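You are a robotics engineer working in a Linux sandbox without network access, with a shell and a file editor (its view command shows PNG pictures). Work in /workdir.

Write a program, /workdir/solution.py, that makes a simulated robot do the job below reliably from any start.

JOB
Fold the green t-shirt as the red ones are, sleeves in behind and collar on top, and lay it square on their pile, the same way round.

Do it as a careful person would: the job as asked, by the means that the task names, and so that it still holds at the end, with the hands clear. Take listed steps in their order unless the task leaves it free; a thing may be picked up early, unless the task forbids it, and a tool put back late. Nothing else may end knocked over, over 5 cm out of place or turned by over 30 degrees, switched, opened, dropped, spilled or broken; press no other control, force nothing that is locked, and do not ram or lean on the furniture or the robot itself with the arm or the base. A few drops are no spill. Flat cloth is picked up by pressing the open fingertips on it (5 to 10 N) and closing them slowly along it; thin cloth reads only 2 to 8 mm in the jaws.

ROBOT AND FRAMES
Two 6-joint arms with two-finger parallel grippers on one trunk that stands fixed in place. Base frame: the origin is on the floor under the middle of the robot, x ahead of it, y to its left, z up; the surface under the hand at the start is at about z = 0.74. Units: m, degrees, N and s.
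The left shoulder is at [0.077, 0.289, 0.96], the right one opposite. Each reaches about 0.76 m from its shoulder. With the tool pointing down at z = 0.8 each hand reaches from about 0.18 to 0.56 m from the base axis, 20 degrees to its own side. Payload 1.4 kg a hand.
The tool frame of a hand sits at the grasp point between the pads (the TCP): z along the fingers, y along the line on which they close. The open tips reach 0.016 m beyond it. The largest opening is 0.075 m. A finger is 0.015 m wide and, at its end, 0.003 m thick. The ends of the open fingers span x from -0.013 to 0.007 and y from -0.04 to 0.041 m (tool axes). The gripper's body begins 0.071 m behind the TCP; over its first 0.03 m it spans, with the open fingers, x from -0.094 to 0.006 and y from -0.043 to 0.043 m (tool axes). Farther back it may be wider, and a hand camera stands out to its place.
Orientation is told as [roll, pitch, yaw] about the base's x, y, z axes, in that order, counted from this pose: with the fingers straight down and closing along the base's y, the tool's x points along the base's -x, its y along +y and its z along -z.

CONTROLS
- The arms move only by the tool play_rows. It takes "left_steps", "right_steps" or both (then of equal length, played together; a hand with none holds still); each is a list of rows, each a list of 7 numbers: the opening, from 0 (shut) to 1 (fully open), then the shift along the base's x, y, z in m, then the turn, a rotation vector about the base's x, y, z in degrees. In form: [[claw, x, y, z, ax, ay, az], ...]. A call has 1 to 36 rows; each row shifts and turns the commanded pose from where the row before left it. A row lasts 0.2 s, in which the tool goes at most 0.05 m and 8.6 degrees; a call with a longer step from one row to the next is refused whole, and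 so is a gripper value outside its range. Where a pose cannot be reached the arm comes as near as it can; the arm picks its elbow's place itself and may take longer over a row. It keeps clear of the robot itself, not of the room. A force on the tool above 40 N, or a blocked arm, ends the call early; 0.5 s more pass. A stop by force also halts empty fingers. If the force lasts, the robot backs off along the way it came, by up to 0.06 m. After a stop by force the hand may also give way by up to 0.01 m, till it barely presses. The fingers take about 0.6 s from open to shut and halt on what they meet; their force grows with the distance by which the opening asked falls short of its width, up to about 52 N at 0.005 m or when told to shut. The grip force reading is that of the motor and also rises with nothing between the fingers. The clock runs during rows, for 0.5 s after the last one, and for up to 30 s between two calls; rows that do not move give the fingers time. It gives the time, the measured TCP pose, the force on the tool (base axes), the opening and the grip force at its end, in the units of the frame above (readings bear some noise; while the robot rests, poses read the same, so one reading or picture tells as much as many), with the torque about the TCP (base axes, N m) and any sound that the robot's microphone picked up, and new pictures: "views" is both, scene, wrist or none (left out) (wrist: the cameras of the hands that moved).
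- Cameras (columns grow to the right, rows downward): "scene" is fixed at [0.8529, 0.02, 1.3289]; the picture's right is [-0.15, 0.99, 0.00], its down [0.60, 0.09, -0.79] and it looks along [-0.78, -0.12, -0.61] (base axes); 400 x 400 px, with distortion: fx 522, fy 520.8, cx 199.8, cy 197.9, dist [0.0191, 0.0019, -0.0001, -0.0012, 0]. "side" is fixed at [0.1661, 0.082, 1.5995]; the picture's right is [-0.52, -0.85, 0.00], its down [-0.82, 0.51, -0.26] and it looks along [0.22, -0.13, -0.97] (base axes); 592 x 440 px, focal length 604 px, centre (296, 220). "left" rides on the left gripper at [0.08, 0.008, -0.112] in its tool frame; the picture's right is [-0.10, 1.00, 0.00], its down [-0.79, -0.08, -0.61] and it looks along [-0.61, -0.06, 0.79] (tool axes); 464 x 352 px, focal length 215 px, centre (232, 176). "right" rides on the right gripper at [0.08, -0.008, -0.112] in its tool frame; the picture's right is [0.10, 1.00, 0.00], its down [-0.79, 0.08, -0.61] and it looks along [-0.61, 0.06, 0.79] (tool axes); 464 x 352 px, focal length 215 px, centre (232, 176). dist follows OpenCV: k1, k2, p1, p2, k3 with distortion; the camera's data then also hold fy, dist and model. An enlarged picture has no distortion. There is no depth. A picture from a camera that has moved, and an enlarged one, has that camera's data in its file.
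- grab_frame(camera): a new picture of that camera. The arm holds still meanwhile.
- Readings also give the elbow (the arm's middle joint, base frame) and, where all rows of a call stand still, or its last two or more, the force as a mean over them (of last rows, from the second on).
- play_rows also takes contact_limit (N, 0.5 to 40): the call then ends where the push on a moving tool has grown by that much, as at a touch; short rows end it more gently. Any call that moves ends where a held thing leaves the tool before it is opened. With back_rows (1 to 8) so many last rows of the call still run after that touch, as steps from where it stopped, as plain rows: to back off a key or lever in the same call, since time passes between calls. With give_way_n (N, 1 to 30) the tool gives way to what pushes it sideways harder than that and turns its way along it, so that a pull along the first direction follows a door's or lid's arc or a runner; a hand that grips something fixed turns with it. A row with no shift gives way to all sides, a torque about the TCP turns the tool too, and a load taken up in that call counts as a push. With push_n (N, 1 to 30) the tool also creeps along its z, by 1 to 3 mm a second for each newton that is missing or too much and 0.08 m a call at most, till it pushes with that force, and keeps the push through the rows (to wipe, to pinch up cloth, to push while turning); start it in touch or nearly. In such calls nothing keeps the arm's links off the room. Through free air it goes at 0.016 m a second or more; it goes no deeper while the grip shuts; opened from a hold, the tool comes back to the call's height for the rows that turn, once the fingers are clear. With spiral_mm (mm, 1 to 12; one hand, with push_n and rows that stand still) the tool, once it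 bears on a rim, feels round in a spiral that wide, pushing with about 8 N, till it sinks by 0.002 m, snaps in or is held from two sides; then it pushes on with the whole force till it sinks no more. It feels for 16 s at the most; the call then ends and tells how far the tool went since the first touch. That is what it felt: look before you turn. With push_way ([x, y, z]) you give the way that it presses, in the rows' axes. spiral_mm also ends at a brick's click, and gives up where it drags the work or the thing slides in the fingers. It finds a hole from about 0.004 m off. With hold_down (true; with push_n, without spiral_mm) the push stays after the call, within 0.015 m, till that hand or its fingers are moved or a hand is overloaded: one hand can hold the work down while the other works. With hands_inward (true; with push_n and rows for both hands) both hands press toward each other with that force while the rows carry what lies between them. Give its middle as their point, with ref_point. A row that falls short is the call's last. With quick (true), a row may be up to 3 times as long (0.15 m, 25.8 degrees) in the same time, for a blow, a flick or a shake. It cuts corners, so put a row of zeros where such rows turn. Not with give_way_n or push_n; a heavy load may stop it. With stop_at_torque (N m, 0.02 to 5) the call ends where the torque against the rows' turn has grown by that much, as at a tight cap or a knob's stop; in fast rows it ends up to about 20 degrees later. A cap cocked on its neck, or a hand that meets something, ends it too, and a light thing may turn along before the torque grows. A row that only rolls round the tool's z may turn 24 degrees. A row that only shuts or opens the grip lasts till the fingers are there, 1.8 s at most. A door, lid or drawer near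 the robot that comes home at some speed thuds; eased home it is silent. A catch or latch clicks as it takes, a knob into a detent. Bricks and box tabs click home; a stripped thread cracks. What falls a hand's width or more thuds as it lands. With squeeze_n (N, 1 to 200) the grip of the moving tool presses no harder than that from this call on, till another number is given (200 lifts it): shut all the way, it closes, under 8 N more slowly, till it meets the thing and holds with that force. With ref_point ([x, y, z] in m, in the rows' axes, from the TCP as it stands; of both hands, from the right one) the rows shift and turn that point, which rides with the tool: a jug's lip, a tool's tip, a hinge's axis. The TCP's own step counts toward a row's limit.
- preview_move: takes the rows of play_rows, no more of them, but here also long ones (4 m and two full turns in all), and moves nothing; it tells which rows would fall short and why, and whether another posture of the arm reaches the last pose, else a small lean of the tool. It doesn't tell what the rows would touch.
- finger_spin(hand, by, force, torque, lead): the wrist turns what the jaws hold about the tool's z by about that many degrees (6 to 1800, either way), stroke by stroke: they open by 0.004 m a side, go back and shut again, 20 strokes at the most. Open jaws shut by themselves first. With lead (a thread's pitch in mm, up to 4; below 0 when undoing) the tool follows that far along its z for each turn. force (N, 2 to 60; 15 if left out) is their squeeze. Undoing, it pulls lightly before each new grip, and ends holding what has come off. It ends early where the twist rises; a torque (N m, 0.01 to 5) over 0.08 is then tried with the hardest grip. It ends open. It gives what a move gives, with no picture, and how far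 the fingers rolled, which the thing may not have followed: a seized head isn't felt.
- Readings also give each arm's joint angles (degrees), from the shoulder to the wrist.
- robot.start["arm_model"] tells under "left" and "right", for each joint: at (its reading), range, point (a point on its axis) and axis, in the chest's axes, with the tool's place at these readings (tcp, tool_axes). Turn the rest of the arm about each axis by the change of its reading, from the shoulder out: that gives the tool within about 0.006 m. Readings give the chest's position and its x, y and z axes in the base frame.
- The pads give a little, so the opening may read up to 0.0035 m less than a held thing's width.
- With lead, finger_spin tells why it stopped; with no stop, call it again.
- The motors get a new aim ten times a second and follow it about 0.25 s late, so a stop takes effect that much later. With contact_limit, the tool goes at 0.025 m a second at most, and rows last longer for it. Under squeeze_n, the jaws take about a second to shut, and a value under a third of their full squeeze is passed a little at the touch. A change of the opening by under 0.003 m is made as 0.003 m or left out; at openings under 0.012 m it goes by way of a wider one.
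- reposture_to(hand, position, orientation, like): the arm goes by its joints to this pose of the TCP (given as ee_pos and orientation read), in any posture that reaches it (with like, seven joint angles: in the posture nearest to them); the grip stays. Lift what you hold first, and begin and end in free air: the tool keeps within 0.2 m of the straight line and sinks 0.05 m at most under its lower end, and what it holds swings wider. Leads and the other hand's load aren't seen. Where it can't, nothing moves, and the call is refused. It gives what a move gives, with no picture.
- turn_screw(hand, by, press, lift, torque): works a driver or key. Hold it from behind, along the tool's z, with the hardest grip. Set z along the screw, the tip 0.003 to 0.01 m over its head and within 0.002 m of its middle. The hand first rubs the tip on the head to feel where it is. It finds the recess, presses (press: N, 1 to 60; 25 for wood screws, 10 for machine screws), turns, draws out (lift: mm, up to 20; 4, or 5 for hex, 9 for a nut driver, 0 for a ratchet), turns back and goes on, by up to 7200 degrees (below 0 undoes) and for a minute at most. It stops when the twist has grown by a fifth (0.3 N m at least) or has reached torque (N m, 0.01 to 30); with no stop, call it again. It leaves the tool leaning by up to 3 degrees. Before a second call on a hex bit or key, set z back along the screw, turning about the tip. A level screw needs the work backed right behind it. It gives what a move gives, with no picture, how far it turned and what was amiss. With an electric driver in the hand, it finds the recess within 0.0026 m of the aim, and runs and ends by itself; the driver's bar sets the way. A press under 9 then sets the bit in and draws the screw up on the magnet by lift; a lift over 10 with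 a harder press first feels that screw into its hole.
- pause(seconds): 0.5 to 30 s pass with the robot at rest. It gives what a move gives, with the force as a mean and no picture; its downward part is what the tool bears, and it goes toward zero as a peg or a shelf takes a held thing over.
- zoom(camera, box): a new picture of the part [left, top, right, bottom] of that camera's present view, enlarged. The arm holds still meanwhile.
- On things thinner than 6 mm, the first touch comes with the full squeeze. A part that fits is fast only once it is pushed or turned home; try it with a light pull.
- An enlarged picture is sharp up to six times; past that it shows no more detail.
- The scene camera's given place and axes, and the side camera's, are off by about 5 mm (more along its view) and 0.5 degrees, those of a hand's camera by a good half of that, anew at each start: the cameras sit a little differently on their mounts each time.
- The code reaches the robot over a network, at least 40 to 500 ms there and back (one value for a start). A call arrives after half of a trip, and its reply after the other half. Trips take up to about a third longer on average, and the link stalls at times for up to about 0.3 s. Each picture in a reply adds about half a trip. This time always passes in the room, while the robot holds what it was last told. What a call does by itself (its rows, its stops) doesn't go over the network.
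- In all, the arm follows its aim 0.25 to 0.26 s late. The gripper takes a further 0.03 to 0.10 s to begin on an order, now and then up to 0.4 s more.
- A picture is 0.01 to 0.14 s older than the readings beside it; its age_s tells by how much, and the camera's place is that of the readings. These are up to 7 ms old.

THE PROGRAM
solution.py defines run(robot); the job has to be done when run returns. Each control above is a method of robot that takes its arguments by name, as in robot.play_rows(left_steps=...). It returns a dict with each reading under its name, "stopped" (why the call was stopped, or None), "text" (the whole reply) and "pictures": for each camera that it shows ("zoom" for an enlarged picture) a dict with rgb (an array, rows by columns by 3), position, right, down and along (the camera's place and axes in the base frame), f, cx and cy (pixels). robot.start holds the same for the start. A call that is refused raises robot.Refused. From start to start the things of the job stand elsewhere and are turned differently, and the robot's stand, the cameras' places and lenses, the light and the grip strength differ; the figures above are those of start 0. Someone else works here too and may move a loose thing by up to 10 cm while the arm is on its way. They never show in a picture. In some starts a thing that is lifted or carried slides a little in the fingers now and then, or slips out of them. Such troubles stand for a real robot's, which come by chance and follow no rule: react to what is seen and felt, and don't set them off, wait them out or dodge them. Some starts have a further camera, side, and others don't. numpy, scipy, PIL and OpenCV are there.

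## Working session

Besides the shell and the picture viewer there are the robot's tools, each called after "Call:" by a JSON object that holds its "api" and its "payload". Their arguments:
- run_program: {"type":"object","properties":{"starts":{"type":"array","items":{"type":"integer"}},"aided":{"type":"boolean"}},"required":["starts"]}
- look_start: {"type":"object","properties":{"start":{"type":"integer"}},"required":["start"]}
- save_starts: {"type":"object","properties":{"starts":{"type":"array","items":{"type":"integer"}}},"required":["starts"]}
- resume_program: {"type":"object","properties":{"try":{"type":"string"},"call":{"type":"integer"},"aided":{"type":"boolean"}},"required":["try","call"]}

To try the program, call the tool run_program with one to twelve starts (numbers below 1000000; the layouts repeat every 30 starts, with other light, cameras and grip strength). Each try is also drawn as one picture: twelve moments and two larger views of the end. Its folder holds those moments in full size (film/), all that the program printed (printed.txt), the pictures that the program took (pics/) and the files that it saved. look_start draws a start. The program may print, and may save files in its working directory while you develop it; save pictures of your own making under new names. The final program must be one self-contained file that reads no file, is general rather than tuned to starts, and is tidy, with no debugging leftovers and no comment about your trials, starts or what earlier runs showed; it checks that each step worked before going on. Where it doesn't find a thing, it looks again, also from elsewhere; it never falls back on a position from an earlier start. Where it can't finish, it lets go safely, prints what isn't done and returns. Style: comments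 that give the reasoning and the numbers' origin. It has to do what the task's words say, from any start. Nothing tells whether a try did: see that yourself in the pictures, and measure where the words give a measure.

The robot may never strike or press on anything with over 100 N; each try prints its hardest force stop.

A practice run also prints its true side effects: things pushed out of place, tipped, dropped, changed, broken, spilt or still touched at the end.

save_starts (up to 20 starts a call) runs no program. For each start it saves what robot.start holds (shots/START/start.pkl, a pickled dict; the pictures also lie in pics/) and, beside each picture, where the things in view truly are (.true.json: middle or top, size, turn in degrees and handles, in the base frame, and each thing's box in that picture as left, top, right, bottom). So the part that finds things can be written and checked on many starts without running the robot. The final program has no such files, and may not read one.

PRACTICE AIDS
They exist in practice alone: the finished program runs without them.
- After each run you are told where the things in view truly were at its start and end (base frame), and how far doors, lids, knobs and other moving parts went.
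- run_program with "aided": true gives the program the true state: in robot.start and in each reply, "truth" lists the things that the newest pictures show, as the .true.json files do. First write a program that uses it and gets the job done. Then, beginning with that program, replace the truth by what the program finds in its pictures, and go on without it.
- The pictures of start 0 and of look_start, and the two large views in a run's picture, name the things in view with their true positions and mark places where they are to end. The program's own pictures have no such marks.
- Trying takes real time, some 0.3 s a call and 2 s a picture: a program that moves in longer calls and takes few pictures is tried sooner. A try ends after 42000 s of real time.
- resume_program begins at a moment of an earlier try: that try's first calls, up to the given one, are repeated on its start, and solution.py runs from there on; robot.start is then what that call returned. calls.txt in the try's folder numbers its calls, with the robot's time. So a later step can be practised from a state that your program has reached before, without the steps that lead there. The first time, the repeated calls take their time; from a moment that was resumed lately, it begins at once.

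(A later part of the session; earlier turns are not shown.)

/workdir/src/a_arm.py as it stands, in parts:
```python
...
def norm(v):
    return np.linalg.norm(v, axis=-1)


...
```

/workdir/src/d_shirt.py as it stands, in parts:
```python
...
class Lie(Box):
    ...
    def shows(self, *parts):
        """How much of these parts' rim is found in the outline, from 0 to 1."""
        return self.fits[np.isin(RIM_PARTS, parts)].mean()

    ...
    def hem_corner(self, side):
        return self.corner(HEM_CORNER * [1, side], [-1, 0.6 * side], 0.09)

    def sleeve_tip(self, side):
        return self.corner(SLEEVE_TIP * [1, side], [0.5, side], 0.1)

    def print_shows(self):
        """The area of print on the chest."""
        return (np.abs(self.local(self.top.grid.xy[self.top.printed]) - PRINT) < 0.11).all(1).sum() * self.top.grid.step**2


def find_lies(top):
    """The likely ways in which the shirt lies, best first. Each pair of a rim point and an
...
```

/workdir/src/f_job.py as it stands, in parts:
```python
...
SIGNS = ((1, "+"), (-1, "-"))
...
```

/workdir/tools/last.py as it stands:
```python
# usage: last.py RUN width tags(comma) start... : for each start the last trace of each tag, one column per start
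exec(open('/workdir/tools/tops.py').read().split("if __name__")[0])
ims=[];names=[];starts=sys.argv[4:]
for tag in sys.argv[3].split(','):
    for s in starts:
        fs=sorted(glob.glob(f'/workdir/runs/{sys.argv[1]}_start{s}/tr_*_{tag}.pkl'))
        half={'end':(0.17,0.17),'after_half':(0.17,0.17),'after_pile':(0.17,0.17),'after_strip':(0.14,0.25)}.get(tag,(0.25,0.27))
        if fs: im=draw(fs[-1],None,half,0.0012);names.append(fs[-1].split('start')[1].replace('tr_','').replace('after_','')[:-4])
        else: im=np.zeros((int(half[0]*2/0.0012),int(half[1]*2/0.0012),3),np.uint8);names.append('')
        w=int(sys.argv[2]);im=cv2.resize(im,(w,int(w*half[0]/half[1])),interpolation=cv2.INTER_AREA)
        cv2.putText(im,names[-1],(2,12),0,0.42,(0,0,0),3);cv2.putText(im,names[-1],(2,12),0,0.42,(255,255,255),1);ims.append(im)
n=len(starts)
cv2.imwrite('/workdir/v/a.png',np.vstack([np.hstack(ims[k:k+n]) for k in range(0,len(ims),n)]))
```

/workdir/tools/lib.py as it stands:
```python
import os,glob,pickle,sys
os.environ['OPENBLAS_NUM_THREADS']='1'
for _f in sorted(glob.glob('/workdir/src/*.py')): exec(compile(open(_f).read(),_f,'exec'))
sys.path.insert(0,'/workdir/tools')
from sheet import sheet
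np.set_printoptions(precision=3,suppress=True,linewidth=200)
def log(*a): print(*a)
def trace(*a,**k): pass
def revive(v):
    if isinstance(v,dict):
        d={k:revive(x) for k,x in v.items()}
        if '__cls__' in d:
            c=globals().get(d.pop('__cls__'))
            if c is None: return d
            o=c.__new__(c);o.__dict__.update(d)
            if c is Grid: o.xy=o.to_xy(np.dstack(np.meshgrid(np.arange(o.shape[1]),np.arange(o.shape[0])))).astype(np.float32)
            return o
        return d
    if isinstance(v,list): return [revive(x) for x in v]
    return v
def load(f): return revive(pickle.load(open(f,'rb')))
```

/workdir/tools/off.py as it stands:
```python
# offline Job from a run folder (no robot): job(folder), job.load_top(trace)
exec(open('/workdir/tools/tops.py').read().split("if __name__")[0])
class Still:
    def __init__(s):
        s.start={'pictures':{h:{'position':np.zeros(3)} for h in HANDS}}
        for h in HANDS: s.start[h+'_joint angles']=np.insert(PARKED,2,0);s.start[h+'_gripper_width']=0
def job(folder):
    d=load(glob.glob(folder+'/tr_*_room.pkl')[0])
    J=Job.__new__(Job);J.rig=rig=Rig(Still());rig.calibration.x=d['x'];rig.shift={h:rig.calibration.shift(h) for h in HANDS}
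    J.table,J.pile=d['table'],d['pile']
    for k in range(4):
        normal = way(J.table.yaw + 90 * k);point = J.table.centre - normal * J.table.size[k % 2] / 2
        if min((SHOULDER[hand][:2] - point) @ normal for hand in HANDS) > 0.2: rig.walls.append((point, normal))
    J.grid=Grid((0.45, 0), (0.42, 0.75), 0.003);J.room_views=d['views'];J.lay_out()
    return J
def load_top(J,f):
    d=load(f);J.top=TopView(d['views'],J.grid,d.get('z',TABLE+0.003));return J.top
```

View /workdir/v/a.png

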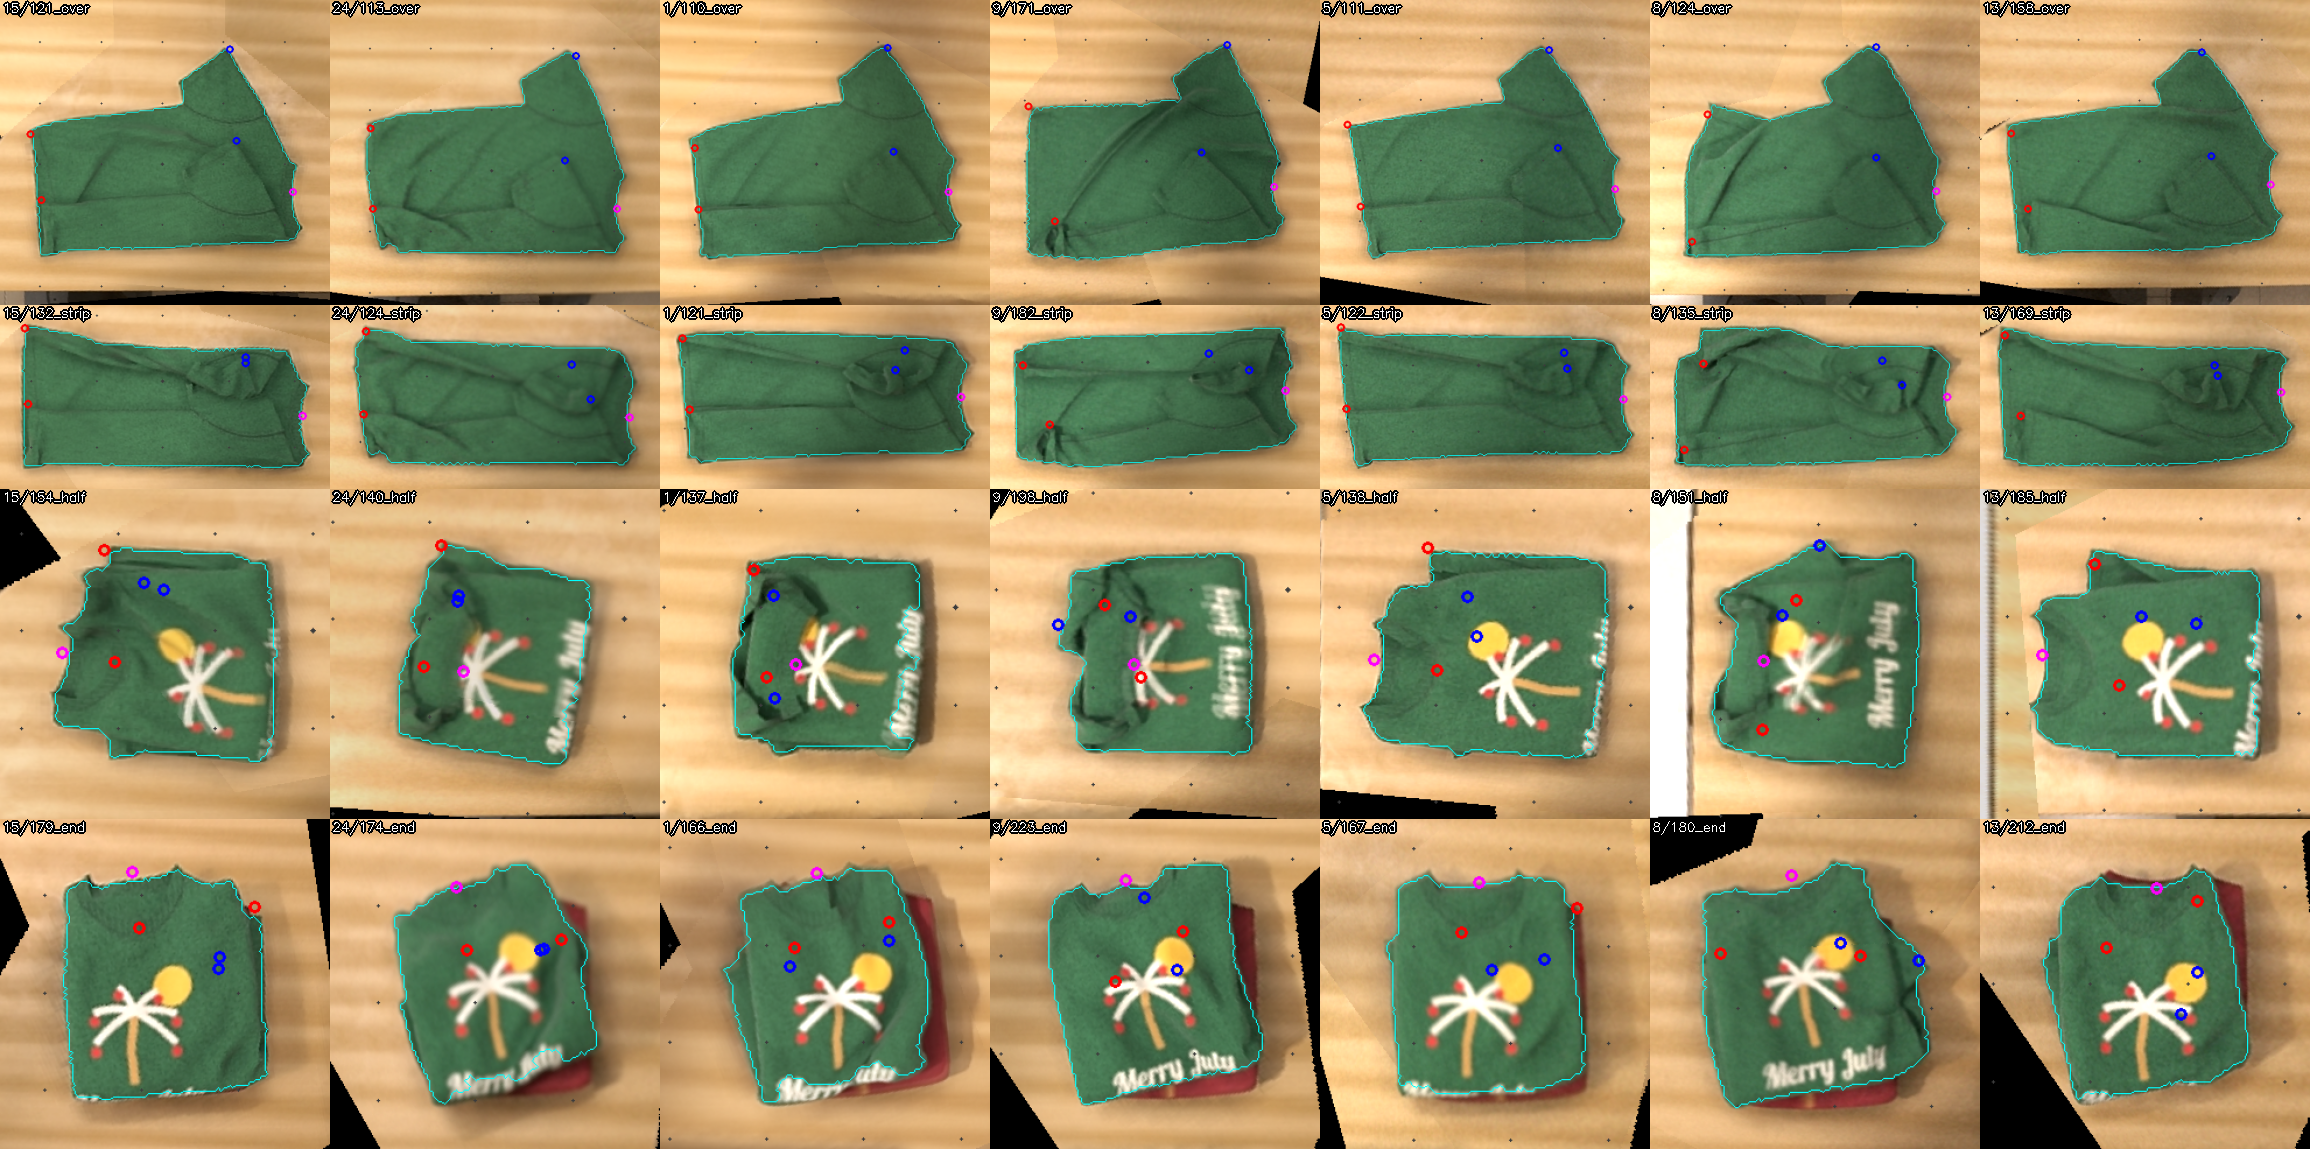

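```bash
cd /workdir; cat tools/pinches.py; python3 tools/pinches.py 018; cat /tmp/t6.py; python3 tools/last.py 018 250 after_spread,after_hem,after_side 1 4 5 8 9 13 15 24
```

```text
# all pinches of some runs: step, hand, place, yaw, tilt, width, force
import sys,glob,re,numpy as np
array=np.array;np_=np
rows=[]
for run in sys.argv[1:]:
  for d in sorted(glob.glob(f'/workdir/runs/{run}_start*')):
    prev='';last='';pend=[]
    for l in open(d+'/log.txt'):
        if re.match(r'\d+ \[',l): prev=l
        m=re.match(r'\s+# after_(\w+)',l)
        if m:
            for r in pend: r['op']=m[1] if not r.get('miss') else 'miss';rows.append(r)
            pend=[]
        if '# MISS' in l:
            for r in pend: r['miss']=1
        if '# pinched' in l:
            P=eval(l.split('pinched',1)[1])
            for h,v in P.items():
                F=eval(re.search(h[0]+r'\d+:\[.*?\] F(\[.*?\])',prev)[1])
                pend.append(dict(run=d.split('/')[-1],n=int(prev.split()[0]),hand=h,tip=v[0],xy=v[1],yaw=v[2],tilt=v[3],w=v[4],F=F))
if __name__=='__main__':
    for r in rows:
        if r['w']<0.0019: print(r['run'],r['n'],r['op'],r['hand'],r['xy'],r['yaw'],r['tilt'],r['w'],r['F'],(r['tip'][:2]-r['xy']).round(3),r['tip'][2])
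    print(len(rows))
    w=np.array([r['w'] for r in rows]);Fz=np.array([r['F'][2] for r in rows])
    for a,b in ((0,6),(6,7),(7,8),(8,9),(9,10),(10,11),(11,20)):
        k=(Fz>=a)&(Fz<b);print(a,b,k.sum(),(w[k]<0.0015).mean().round(2),np.median(w[k]))
018_start0 139 hem left [0.566 0.136] 45 9.0 0.0018 [10.7, -3.3, 7.5] [0.    0.002] 0.741
018_start0 150 side left [ 0.288 -0.081] 30 0.0 0.0014 [-0.8, 1.7, 10.7] [-0.001  0.001] 0.746
018_start1 80 hem right [ 0.499 -0.189] -43 0.0 0.0018 [-0.2, -0.4, 9.0] [0.005 0.   ] 0.742
018_start12 77 hem right [ 0.505 -0.161] -43 0.0 0.0011 [-2.4, -1.3, 9.2] [0.001 0.   ] 0.742
018_start13 80 miss right [ 0.485 -0.18 ] -46 0.0 0.0 [-0.9, -0.7, 7.9] [0.002 0.004] 0.741
018_start15 75 hem right [ 0.493 -0.189] -47 0.0 0.0018 [2.1, -0.4, 9.0] [ 0.001 -0.002] 0.74
018_start15 109 miss left [0.44  0.191] 64 0.0 0.0 [0.6, 0.0, 9.9] [-0.003  0.002] 0.742
018_start15 117 miss left [0.442 0.189] 57 0.0 0.0 [-1.2, 0.9, 9.7] [-0.003  0.001] 0.742
018_start15 136 half right [ 0.283 -0.207] 73 30.0 0.0018 [-2.2, -1.7, 17.1] [-0.004 -0.002] 0.745
018_start21 77 miss right [ 0.494 -0.17 ] -40 0.0 0.0 [-2.6, 0.0, 8.6] [0.001 0.001] 0.741
018_start21 85 miss right [ 0.487 -0.168] -43 0.0 0.0 [0.4, 0.3, 8.5] [0.001 0.001] 0.741
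018_start21 93 miss right [ 0.486 -0.165] -45 0.0 0.0 [-8.0, -1.0, 10.3] [0.002 0.   ] 0.741
018_start21 101 hem right [ 0.486 -0.166] -42 0.0 0.0017 [-1.4, 0.1, 9.0] [0.001 0.001] 0.741
018_start24 81 hem right [ 0.496 -0.145] -38 0.0 0.0018 [2.1, 0.8, 9.7] [0.001 0.002] 0.742
018_start3 89 miss left [0.277 0.137] -47 0.0 0.0016 [-2.0, 0.5, 16.8] [-0.003 -0.005] 0.748
018_start3 89 miss right [ 0.254 -0.159] 50 0.0 0.0 [-1.9, -1.0, 16.7] [0.    0.001] 0.746
018_start3 98 side right [ 0.258 -0.158] 54 0.0 0.0018 [-2.0, -2.1, 21.2] [0.001 0.   ] 0.746
018_start4 78 hem right [ 0.497 -0.184] -39 0.0 0.0016 [-7.2, -0.6, 10.5] [0. 0.] 0.742
018_start5 77 hem right [ 0.498 -0.183] -46 0.0 0.0012 [-0.5, -0.5, 9.2] [0.001 0.001] 0.743
018_start9 153 side left [0.423 0.173] 59 0.0 0.0018 [1.1, 0.5, 9.9] [ 0.005 -0.003] 0.742
199
0 6 0 nan nan
6 7 4 0.0 0.0026
7 8 16 0.06 0.00275
8 9 55 0.04 0.0029
9 10 68 0.06 0.0029
10 11 29 0.07 0.0028
11 20 24 0.04 0.0031
exec(open('/workdir/tools/off.py').read())
import time
def synth(px,py):
    J=Job.__new__(Job);J.rig=rig=Rig(Still());J.pile=Box((px,py),0,(.22,.18));J.table=Box((px+.185,py+.35),0,(.79,1.12))
    rig.walls=[(np.array([0,py-.21]),np.array([0,1.])),(np.array([px+.58,0]),np.array([-1.,0]))];J.lay_out();return J
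OPT.update(lead=0.065)
if __name__=='__main__':
  for px,py in [(.36,-.68),(.36,-.63),(.36,-.48),(.41,-.73),(.41,-.68),(.41,-.43),(.46,-.73),(.46,-.58),(.51,-.73)]:
    J=synth(px,py);lane=J.hem_lanes()[0];out=f'{px} {py} mid {J.middle:.2f} E {lane.centre} psi {lane.yaw:.0f}'
    x=max(.27,J.front)+.27
    for T in (-8,0,8):
        c=[np.array([x,J.middle])+turned([0,s*.135],T) for s in (1,-1)]
        sp,ln=J.plan_lay({'left':Grip(c[0],-135),'right':Grip(c[1],135)},.275,J.hem_lanes())
        out+=f' hem:{"%.2f"%ln.run if sp else "NO"}'
    for T in (0,6,13):
        b=Box(lane.world([-.015,0]),lane.yaw,(0,0))
        hem=b.world([.011,-.141]);tip=hem+turned([.31,-.045],lane.yaw+T)
        sp,ln=J.plan_lay({'left':Grip(hem,lane.yaw+45),'right':Grip(tip,lane.yaw+110)},.325,J.side_lanes())
        out+=f' side{hem if T==0 else ""}:{"%.2f/%d"%(ln.run,sum(s.cost for s in sp.values())) if sp else "NO"}'
    print(out)/workdir/tools/pinches.py:27: RuntimeWarning: Mean of empty slice.
  k=(Fz>=a)&(Fz<b);print(a,b,k.sum(),(w[k]<0.0015).mean().round(2),np.median(w[k]))
numpy/_core/_methods.py:144: RuntimeWarning: invalid value encountered in scalar divide
  ret = ret.dtype.type(ret / rcount)
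numpy/_core/fromnumeric.py:3860: RuntimeWarning: Mean of empty slice.
  return _methods._mean(a, axis=axis, dtype=dtype,
```

View /workdir/v/a.png

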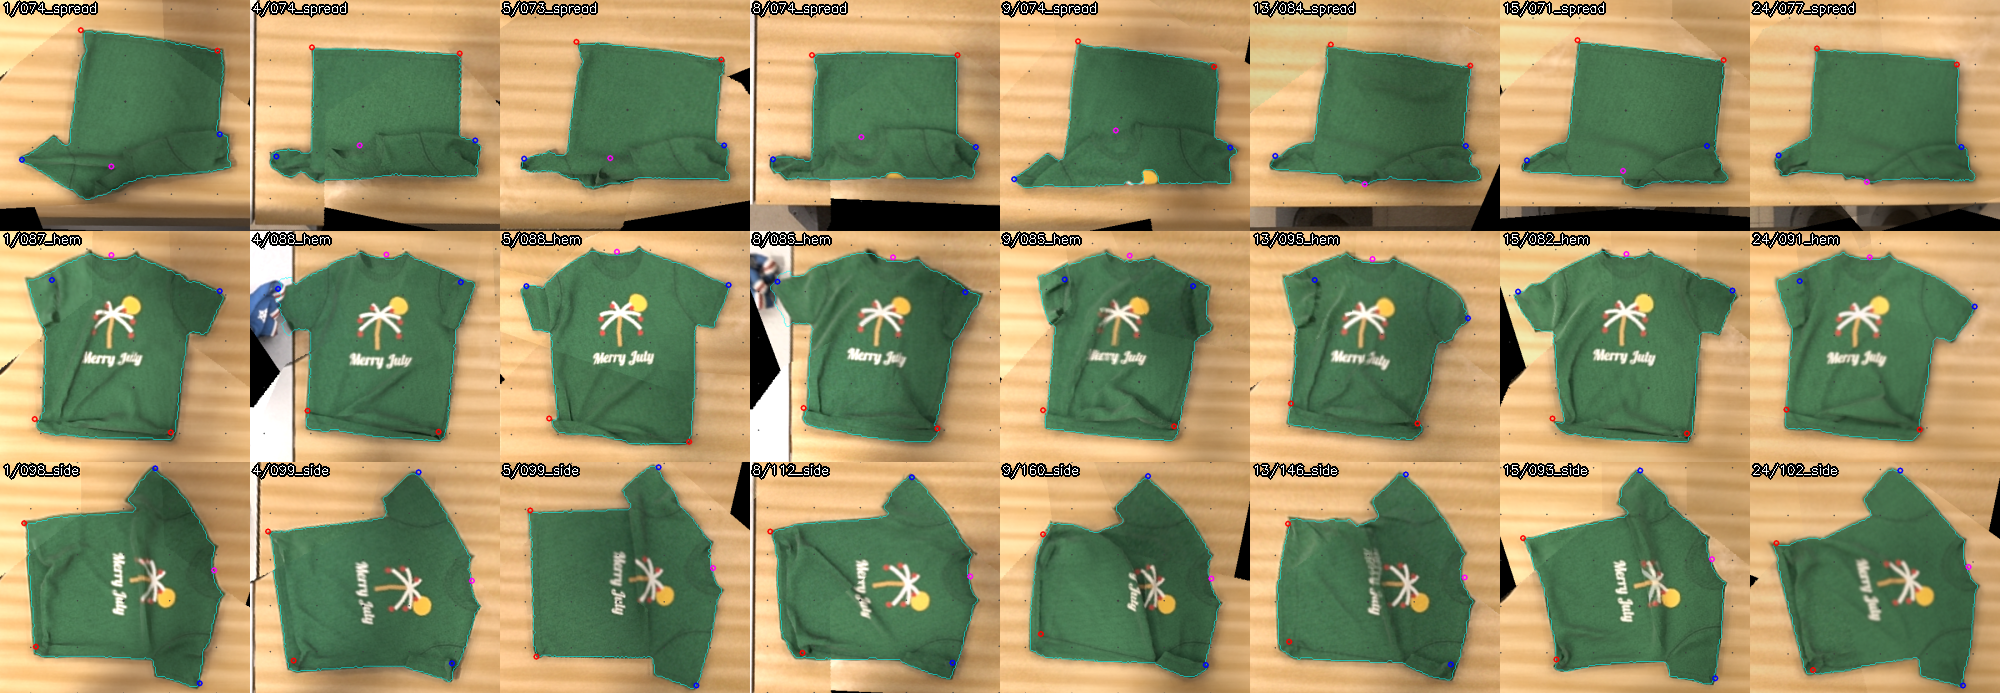

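```bash
cd /workdir; cat tools/rows.py | head -30; python3 tools/rows.py 018 190 11 0 21 3 12
```

```text
# usage: rows.py RUN width n start... : one row of top views per start
exec(open('/workdir/tools/tops.py').read().split("if __name__")[0])
ims=[];names=[];n=int(sys.argv[3])
for s in sys.argv[4:]:
    s,_,k=s.partition(':');k=int(k or 1)
    fs=sorted(glob.glob(f'/workdir/runs/{sys.argv[1]}_start{s}/tr_*_after_*.pkl')+glob.glob(f'/workdir/runs/{sys.argv[1]}_start{s}/tr_*_end.pkl'))[k:][:n]
    for f in fs:
        ims.append(draw(f,None,(0.27,0.29),0.002));names.append(f.split('start')[1].replace('tr_','').replace('after_','')[:-4])
    for _ in range(n-len(fs)): ims.append(np.zeros((270,290,3),np.uint8));names.append('')
sheet(ims,'/workdir/v/a.png',n,int(sys.argv[2]),names)
```

View /workdir/v/a.png

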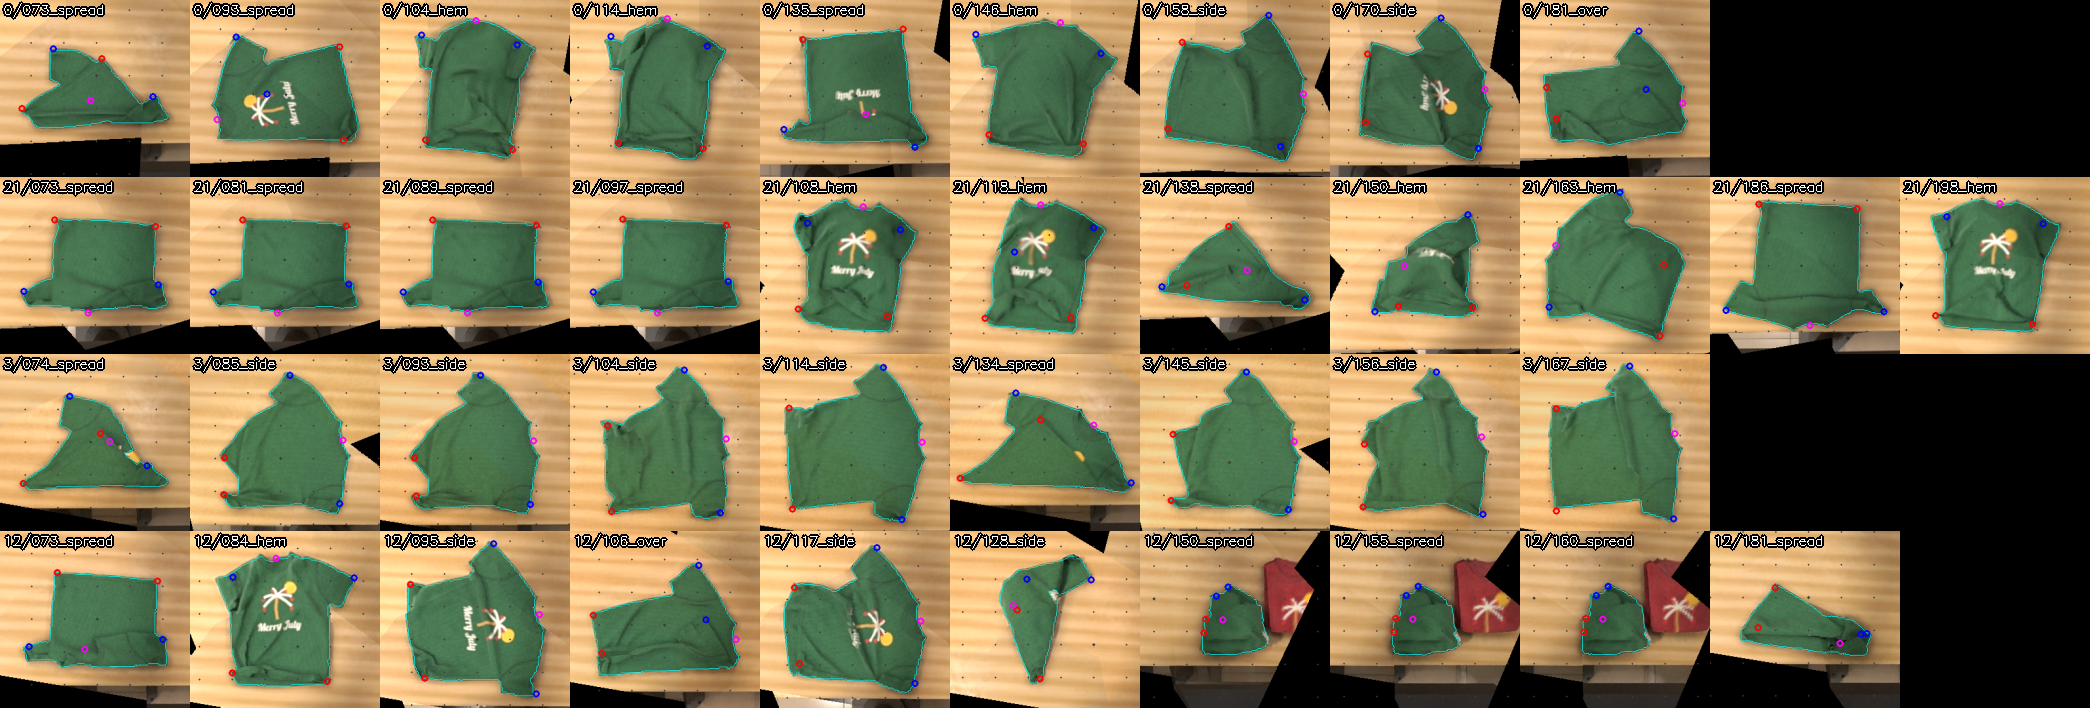

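```bash
cd /workdir; cat > /tmp/g.py <<'E'
exec(open('/workdir/tools/off.py').read())
for s,ns in ((0,(104,114,146,158,170)),(21,(108,118,150,163,198)),(9,(85,96,160)),(13,(95,146)),(3,(74,85,104,114,145,156,167)),(12,(95,106,117,128)),(8,(85,112,124)),(24,(102,113))):
    J=job(f'/workdir/runs/018_start{s}')
    for n in ns:
        top=load_top(J,glob.glob(f'/workdir/runs/018_start{s}/tr_{n:03d}_after*')[0]);lie=find_lies(top)[0];o=f'{s}/{n} m{lie.merit:.2f} y{lie.yaw:.0f} A{top.area:.3f} P{lie.print_shows():.4f}'
        for side,sign in SIGNS:
            hem,tip=lie.hem_corner(side),lie.sleeve_tip(side)
            o+=f" | side {lie.shows('side'+sign):.2f} slv {lie.shows('sleeve'+sign):.2f} sh {lie.shows('shoulder'+sign,'neck'+sign):.2f} d {norm(hem-tip) if hem is not None and tip is not None else 0:.2f}"
        print(o)
E
python3 /tmp/g.py; grep -n -B3 -A3 STOPPED runs/018_start{0,3,12}/log.txt | cut -c1-420
```

```text
0/104 m0.54 y-8 A0.108 P0.0000 | side 0.86 slv 0.34 sh 0.12 d 0.33 | side 0.00 slv 0.00 sh 0.01 d 0.00
0/114 m0.52 y-8 A0.108 P0.0000 | side 0.89 slv 0.41 sh 0.23 d 0.33 | side 0.00 slv 0.00 sh 0.00 d 0.00
0/146 m0.82 y-12 A0.124 P0.0000 | side 0.62 slv 0.90 sh 0.84 d 0.32 | side 0.52 slv 0.30 sh 0.91 d 0.32
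0/158 m0.84 y-88 A0.129 P0.0000 | side 0.39 slv 0.80 sh 0.88 d 0.27 | side 0.46 slv 0.28 sh 0.96 d 0.37
0/170 m0.60 y-79 A0.119 P0.0044 | side 0.11 slv 0.78 sh 0.90 d 0.25 | side 0.22 slv 0.43 sh 0.81 d 0.35
21/108 m0.51 y-9 A0.111 P0.0050 | side 0.06 slv 0.17 sh 0.86 d 0.32 | side 0.71 slv 0.23 sh 0.82 d 0.31
21/118 m0.47 y-5 A0.104 P0.0045 | side 0.00 slv 0.00 sh 0.00 d 0.00 | side 0.80 slv 0.08 sh 0.01 d 0.33
21/150 m0.44 y84 A0.066 P0.0000 | side 0.95 slv 0.00 sh 0.00 d 0.30 | side 0.12 slv 0.00 sh 0.00 d 0.00
21/163 m0.84 y66 A0.125 P0.0000 | side 0.72 slv 0.40 sh 0.89 d 0.34 | side 0.48 slv 0.68 sh 0.93 d 0.30
21/198 m0.63 y-11 A0.119 P0.0049 | side 0.45 slv 0.49 sh 0.57 d 0.33 | side 0.55 slv 0.16 sh 0.94 d 0.33
9/85 m0.71 y-6 A0.120 P0.0063 | side 0.73 slv 0.32 sh 0.91 d 0.33 | side 0.56 slv 0.20 sh 0.96 d 0.34
9/96 m0.93 y-86 A0.127 P0.0065 | side 0.86 slv 0.94 sh 0.95 d 0.32 | side 0.68 slv 0.23 sh 0.90 d 0.34
9/160 m0.71 y-77 A0.125 P0.0044 | side 0.24 slv 0.84 sh 0.95 d 0.28 | side 0.29 slv 0.38 sh 0.75 d 0.38
13/95 m0.73 y-3 A0.118 P0.0061 | side 0.62 slv 0.24 sh 0.98 d 0.32 | side 0.42 slv 0.64 sh 0.86 d 0.31
13/146 m0.82 y-79 A0.132 P0.0050 | side 0.34 slv 0.80 sh 0.85 d 0.26 | side 0.40 slv 0.57 sh 0.68 d 0.37
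3/74 m0.38 y-41 A0.065 P0.0001 | side 0.66 slv 0.89 sh 0.08 d 0.30 | side 0.00 slv 0.00 sh 0.00 d 0.00
3/85 m0.68 y-74 A0.111 P0.0000 | side 0.12 slv 0.78 sh 0.95 d 0.00 | side 0.37 slv 0.48 sh 0.86 d 0.33
3/104 m0.72 y-76 A0.123 P0.0000 | side 0.23 slv 0.81 sh 0.85 d 0.29 | side 0.64 slv 0.66 sh 0.28 d 0.34
3/114 m1.17 y-82 A0.141 P0.0000 | side 0.75 slv 0.68 sh 0.94 d 0.31 | side 0.92 slv 0.81 sh 0.76 d 0.34
3/145 m0.75 y-75 A0.114 P0.0000 | side 0.25 slv 0.83 sh 0.93 d 0.29 | side 0.35 slv 0.57 sh 0.82 d 0.35
3/156 m0.76 y-73 A0.116 P0.0000 | side 0.44 slv 0.69 sh 0.73 d 0.00 | side 0.45 slv 0.55 sh 0.92 d 0.35
3/167 m0.85 y-76 A0.131 P0.0000 | side 0.60 slv 0.80 sh 0.77 d 0.26 | side 0.62 slv 0.50 sh 0.95 d 0.35
12/95 m0.89 y-78 A0.133 P0.0051 | side 0.65 slv 0.85 sh 0.85 d 0.28 | side 0.45 slv 0.68 sh 0.93 d 0.34
12/106 m0.81 y-81 A0.100 P0.0000 | side 0.88 slv 0.86 sh 0.94 d 0.35 | side 0.00 slv 0.00 sh 0.54 d 0.00
12/117 m0.85 y-77 A0.130 P0.0045 | side 0.24 slv 0.84 sh 0.81 d 0.31 | side 0.34 slv 0.58 sh 0.78 d 0.36
12/128 m0.44 y-71 A0.051 P0.0000 | side 0.78 slv 0.00 sh 0.00 d 0.00 | side 0.02 slv 0.00 sh 0.00 d 0.00
8/85 m0.78 y-5 A0.126 P0.0067 | side 0.54 slv 0.72 sh 0.96 d 0.31 | side 0.62 slv 0.37 sh 0.73 d 0.33
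8/112 m1.11 y-84 A0.133 P0.0066 | side 0.93 slv 0.67 sh 0.91 d 0.32 | side 0.58 slv 0.39 sh 0.96 d 0.35
8/124 m0.64 y-85 A0.102 P0.0000 | side 0.48 slv 0.84 sh 0.90 d 0.28 | side 0.00 slv 0.00 sh 0.56 d 0.00
24/102 m1.01 y-73 A0.134 P0.0067 | side 0.77 slv 0.83 sh 0.95 d 0.31 | side 0.62 slv 0.79 sh 0.92 d 0.33
24/113 m0.71 y-87 A0.102 P0.0000 | side 0.89 slv 0.83 sh 0.63 d 0.34 | side 0.00 slv 0.00 sh 0.24 d 0.00
runs/018_start0/log.txt-358-188 [276.4|4285] play_rows l1:[0.721 0.191 1.18 ] F[10.1, -2.9, 4.3] w0.0014 r1:[ 0.733 -0.184  1.214] F[-8.9, 0.8, -6.7] w0.0027
runs/018_start0/log.txt-359-   T {'own_corners': [[0.782, 0.167, 0.908], [0.76, 0.172, 1.126], [0.761, -0.192, 1.225], [0.735, -0.025, 0.778]], 'neck': [0.731, -0.182, 0.969], 'lies_open': 0.18, 'top_z': 1.233}
runs/018_start0/log.txt-360-   # stretch 0.4 0.368 [0.0014, 0.0027]
runs/018_start0/log.txt:361:189 [278.9|4320] play_rows l17:[0.541 0.189 0.938] F[-6.4, 1.0, -1.3] w0.0 r17:[ 0.502 -0.181  0.986] F[-4.9, -1.2, -2.7] w0.0026 |!! stopped in row 9 (left hand): the held thing left the tool; the commanded pose is now the measured one STOPPED
runs/018_start0/log.txt-362-   T {'own_corners': [[0.601, 0.119, 0.744], [0.541, -0.018, 0.762], [0.523, -0.195, 0.965], [0.733, -0.032, 0.741]], 'neck': [0.547, -0.197, 0.763], 'lies_open': 0.4, 'top_z': 0.98}
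runs/018_start0/log.txt-363-190 [281.1|4352] play_rows l8:[0.3   0.178 0.764] F[3.5, -1.3, -2.2] w0.0 r8:[ 0.242 -0.175  0.766] F[-0.2, 0.0, 2.4] w0.0026
runs/018_start0/log.txt-364-   T {'own_corners': [[0.603, 0.06, 0.744], [0.472, -0.023, 0.765], [0.261, -0.191, 0.744], [0.631, -0.104, 0.741]], 'neck': [0.42, -0.243, 0.742], 'lies_open': 0.55, 'top_z': 0.787}
--
runs/018_start3/log.txt-156-95 [0.0|2079] grab_frame
runs/018_start3/log.txt-157-96 [0.0|2081] grab_frame
runs/018_start3/log.txt-158-   # hover {'left': (array([ 0.002, -0.002]), np.float64(0.054163191477653194)), 'right': (array([-0.002, -0.002]), np.float64(0.029880785784380803))} {'left': array([0.001, 0.   , 0.   ]), 'right': array([-0.   ,  0.002, -0.002])}
runs/018_start3/log.txt:159:97 [140.5|2419] play_rows l15:[0.268 0.139 0.767] F[1.2, -1.2, 1.0] w0.0073 r15:[ 0.253 -0.167  0.762] F[0.1, 0.4, 1.0] w0.0057 |!! stopped in row 12 (right hand): the held thing left the tool; the commanded pose is now the measured one STOPPED
runs/018_start3/log.txt-160-   T {'own_corners': [[0.282, 0.155, 0.764], [0.402, 0.171, 0.748], [0.654, -0.031, 0.75], [0.251, -0.175, 0.744]], 'neck': [0.453, -0.192, 0.742], 'lies_open': 0.76, 'top_z': 0.765}
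runs/018_start3/log.txt-161-98 [141.8|2466] play_rows l3:[0.269 0.139 0.762] F[-2.8, -0.8, 21.1] w0.0026 r3:[ 0.254 -0.165  0.758] F[-2.0, -2.1, 21.2] w0.0018
runs/018_start3/log.txt-162-   T {'own_corners': [[0.282, 0.148, 0.761], [0.402, 0.171, 0.748], [0.654, -0.031, 0.75], [0.25, -0.173, 0.742]], 'neck': [0.453, -0.192, 0.742], 'lies_open': 0.75, 'top_z': 0.764}
--
runs/018_start12/log.txt-208-121 [179.3|2734] play_rows l15:[0.284 0.168 0.759] F[-0.8, -1.2, 11.3] w0.0024 r15:[ 0.235 -0.168  0.759] F[1.5, 0.9, 16.9] w0.0065
runs/018_start12/log.txt-209-   T {'own_corners': [[0.536, 0.178, 0.743], [0.293, 0.15, 0.745], [0.241, -0.186, 0.747], [0.656, -0.077, 0.743]], 'neck': [0.43, -0.21, 0.742], 'lies_open': 0.87, 'top_z': 0.781}
runs/018_start12/log.txt-210-   # pinched {'left': (array([0.286, 0.163, 0.743]), array([0.288, 0.168]), -38, 0.0, 0.0024), 'right': (array([ 0.24 , -0.16 ,  0.744]), array([ 0.239, -0.161]), 64, 0.0, 0.0065)}
runs/018_start12/log.txt:211:122 [181.2|2780] play_rows l13:[0.346 0.155 0.862] F[0.6, 0.9, -0.1] w0.0024 r13:[ 0.301 -0.155  0.871] F[0.6, -0.3, 0.0] w0.0 |!! stopped in row 3 (right hand): the held thing left the tool; the commanded pose is now the measured one STOPPED
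runs/018_start12/log.txt-212-   T {'own_corners': [[0.541, 0.177, 0.742], [0.356, 0.138, 0.847], [0.243, -0.174, 0.754], [0.656, -0.077, 0.743]], 'neck': [0.431, -0.211, 0.742], 'lies_open': 0.81, 'top_z': 0.857}
runs/018_start12/log.txt-213-123 [184.1|2833] play_rows l10:[0.74  0.167 1.136] F[13.4, -3.1, 2.4] w0.0024 r10:[ 0.732 -0.174  1.232] F[8.7, 2.8, 3.3] w0.0
runs/018_start12/log.txt-214-   T {'own_corners': [[0.722, 0.247, 0.875], [0.736, 0.161, 1.165], [0.775, 0.183, 0.821], [0.736, -0.014, 0.743]], 'neck': [0.677, 0.237, 0.742], 'lies_open': 0.22, 'top_z': 1.172}
```

```bash
cd /workdir; cat /tmp/s.py; cat tools/tops.py; grep -h -E "# (box|widths|end|tow|carried|folded|near fold|pile)" runs/018_start{15,5,13}/log.txt | cut -c1-260
```

```text
exec(open('/workdir/tools/tops.py').read().split("if __name__")[0])
ims=[];names=[]
for tag in ('after_half','end'):
  for s in (15,5,13,4,8,9,24,1):
    fs=sorted(glob.glob(f'/workdir/runs/018_start{s}/tr_*_{tag}.pkl'))
    if not fs: ims+= [np.zeros((300,300,3),np.uint8)];names+=[''];continue
    d=load(fs[-1]);o=d['outline'];g=Grid((o.max(0)+o.min(0))/2,0.15,0.001);z=d['z']
    out=[]
    v=min(d['views'],key=lambda v:-(v.sees(g,1.7,z)/((0.2+v.slant(g)**2)*(v.C[2]-z))**2).mean())
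    green=v.warp(colours(v)[...,0],g,z)>0.9
    light=v.warp(chroma(v.rgb)[2],g,z)
    inside=cv2.erode(g.fill(o),disc(10))>0
    # creases: thin dark lines (black top-hat), away from the print
    pure=cv2.erode(green.astype(np.uint8),disc(3))>0
    L=np.where(green,light,np.median(light[green])).astype(np.float32)
    hat=cv2.morphologyEx(L,cv2.MORPH_BLACKHAT,disc(10))
    dark=(hat>0.3)&inside&pure
    im=v.warp(v.rgb,g,z)[...,::-1].copy();im[dark]=(0,0,255)
    ims.append(im);names.append(f'{s} {dark.sum()/100:.1f} {((hat>0.2)&inside&pure).sum()/100:.1f} {((hat>0.45)&inside&pure).sum()/100:.1f} z{v.C[2]:.2f}')
sheet(ims,'/workdir/v/a.png',8,245,names)
# usage: tops.py out cols width glob...  : top-view mosaics of trace files with outline and truth
exec(open('/workdir/tools/lib.py').read())
def mosaic(views,g,z=TABLE+0.003):
    acc=np.zeros(g.shape+(3,),np.float32);W=np.zeros(g.shape,np.float32)
    for v in views:
        w=v.sees(g,2.2,z)/((0.2+v.slant(g)**2)*(v.C[2]-z))**4
        wood=colours(v)[...,2]>0
        gain=np.float32([215,170,115])/np.median(v.rgb[wood],axis=0) if wood.sum()>500 else 1
        acc+=v.warp(v.rgb,g,z)*gain*w[...,None];W+=w
    return (acc/(W[...,None]+1e-9)).clip(0,255).astype(np.uint8)[...,::-1].copy()
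def draw(f,centre=None,half=(0.3,0.36),step=0.0018):
    d=load(f);views=d['views']
    o=d.get('outline')
    if centre is None: centre=(o.max(0)+o.min(0))/2 if o is not None and len(o) else (0.42,0)
    g=Grid(centre,half,step);im=mosaic(views,g,d.get('z',TABLE+0.003));P=lambda p:tuple(np.round(g.to_px(p)).astype(int).tolist())
    for x in np.arange(0,1,0.1):
        for y in np.arange(-1,1,0.1): cv2.circle(im,P([x,y]),2 if abs(y)<1e-6 and abs(x-.4)<1e-6 else 1,(60,60,60),-1)
    if o is not None and len(o): cv2.polylines(im,[np.round(g.to_px(o)).astype(np.int32)],True,(255,255,0),1)
    t=d.get('truth')
    if t:
        for k,p in enumerate(t['own_corners']): cv2.circle(im,P(p),4,(0,0,255) if k<2 else (255,0,0),2)
        cv2.circle(im,P(t['neck']),4,(255,0,255),2)
    for h,p in d.get('tips',{}).items():
        if p[2]<0.95: cv2.drawMarker(im,P(p),(0,255,255),0,10,2)
    for poly in d.get('lines',[]): cv2.polylines(im,[np.round(g.to_px(poly)).astype(np.int32)],False,(0,255,255),1)
    for p in d.get('marks',[]): cv2.drawMarker(im,P(p),(255,255,255),1,8,1)
    return im
if __name__=='__main__':
    fs=[f for a in sys.argv[4:] for f in sorted(glob.glob(a))]
    sheet([draw(f) for f in fs],sys.argv[1],int(sys.argv[2]),int(sys.argv[3]),[f.split('start')[1].replace('tr_','')[:-4] for f in fs])
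   # near fold -0.054 -0.08 rough 0.0012 print 0.0
   # near fold -0.058 -0.079 rough 0.0008 print 0.0
   # near fold -0.058 -0.079 rough 0.001 print 0.0
   # folded {'left': (array([0.465, 0.195, 0.751]), array([0.469, 0.198]), 0.0021), 'right': (array([ 0.409, -0.102,  0.754]), array([ 0.401, -0.108]), 0.0028)}
   # box [0.362 0.001] -91.7 [0.42 0.18] out 0.024 in 0.016
   # widths [0.204, 0.184, 0.178, 0.176, 0.179]
   # folded {'left': (array([0.449, 0.171, 0.769]), array([0.446, 0.178]), 0.0028), 'right': (array([0.295, 0.201, 0.767]), array([0.293, 0.209]), 0.0018)}
   # box [0.377 0.144] -92.7 [0.208 0.206] out 0.014 in 0.021
   # widths [0.165, 0.214, 0.207, 0.208, 0.204]
   # pile {'centre': array([ 0.402, -0.429]), 'yaw': 0.0, 'size': array([0.211, 0.182])}
   # tow 0.08 38 0.76
   # carried [ 0.324 -0.507  0.798] [ 0.319 -0.51 ] 0.0038
   # end 1 0.0438
   # box [ 0.406 -0.423] 3.5 [0.219 0.2  ] out 0.009 in 0.019
   # widths [0.199, 0.203, 0.204, 0.203, 0.179]
   # end (array([0.005, 0.006]), np.float64(3.500686808096731), array([0.219, 0.2  ]))
   # near fold -0.059 -0.088 rough 0.0006 print 0.0
   # folded {'left': (array([0.446, 0.197, 0.748]), array([0.45 , 0.198]), 0.002), 'right': (array([ 0.394, -0.107,  0.753]), array([ 0.386, -0.109]), 0.0035)}
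   # box [ 0.354 -0.008] -88.3 [0.421 0.181] out 0.016 in 0.017
   # widths [0.193, 0.186, 0.18, 0.176, 0.174]
   # folded {'left': (array([0.275, 0.182, 0.769]), array([0.268, 0.193]), 0.0029), 'right': (array([0.407, 0.177, 0.769]), array([0.417, 0.181]), 0.0023)}
   # box [0.353 0.143] -94.8 [0.224 0.2  ] out 0.014 in 0.037
   # widths [0.161, 0.201, 0.203, 0.205, 0.204]
   # pile {'centre': array([ 0.359, -0.58 ]), 'yaw': 0.0, 'size': array([0.21, 0.18])}
   # tow 0.24 46 1.03
   # carried [ 0.274 -0.654  0.797] [ 0.269 -0.658] 0.0072
   # end 2 0.0404
   # box [ 0.358 -0.573] 3.2 [0.214 0.188] out 0.01 in 0.011
   # widths [0.19, 0.192, 0.189, 0.192, 0.177]
   # end (array([-0.001,  0.007]), np.float64(3.1617634748393186), array([0.214, 0.188]))
   # near fold -0.058 -0.077 rough 0.0008 print 0.0
   # near fold -0.063 -0.096 rough 0.0023 print 0.0
   # folded {'left': (array([0.441, 0.198, 0.75 ]), array([0.444, 0.201]), 0.0025), 'right': (array([ 0.381, -0.104,  0.753]), array([ 0.375, -0.105]), 0.0032)}
   # box [ 0.346 -0.001] -89.1 [0.425 0.177] out 0.03 in 0.018
   # widths [0.201, 0.184, 0.179, 0.176, 0.163]
   # folded {'left': (array([0.283, 0.195, 0.769]), array([0.274, 0.197]), 0.0027), 'right': (array([0.407, 0.199, 0.765]), array([0.414, 0.201]), 0.0025)}
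   # box [0.355 0.152] -92.6 [0.218 0.188] out 0.015 in 0.032
   # widths [0.151, 0.203, 0.198, 0.19, 0.19]
   # pile {'centre': array([ 0.408, -0.58 ]), 'yaw': 1.2453851699829102, 'size': array([0.21 , 0.179])}
   # tow 0.24 48 1.08
   # carried [ 0.329 -0.647  0.799] [ 0.323 -0.654] 0.0048
   # end 1 0.0388
   # box [ 0.398 -0.555] 12.0 [0.208 0.187] out 0.013 in 0.023
   # widths [0.187, 0.189, 0.191, 0.192, 0.162]
   # end (array([-0.01 ,  0.025]), np.float64(10.795905914205775), array([0.208, 0.187]))
```

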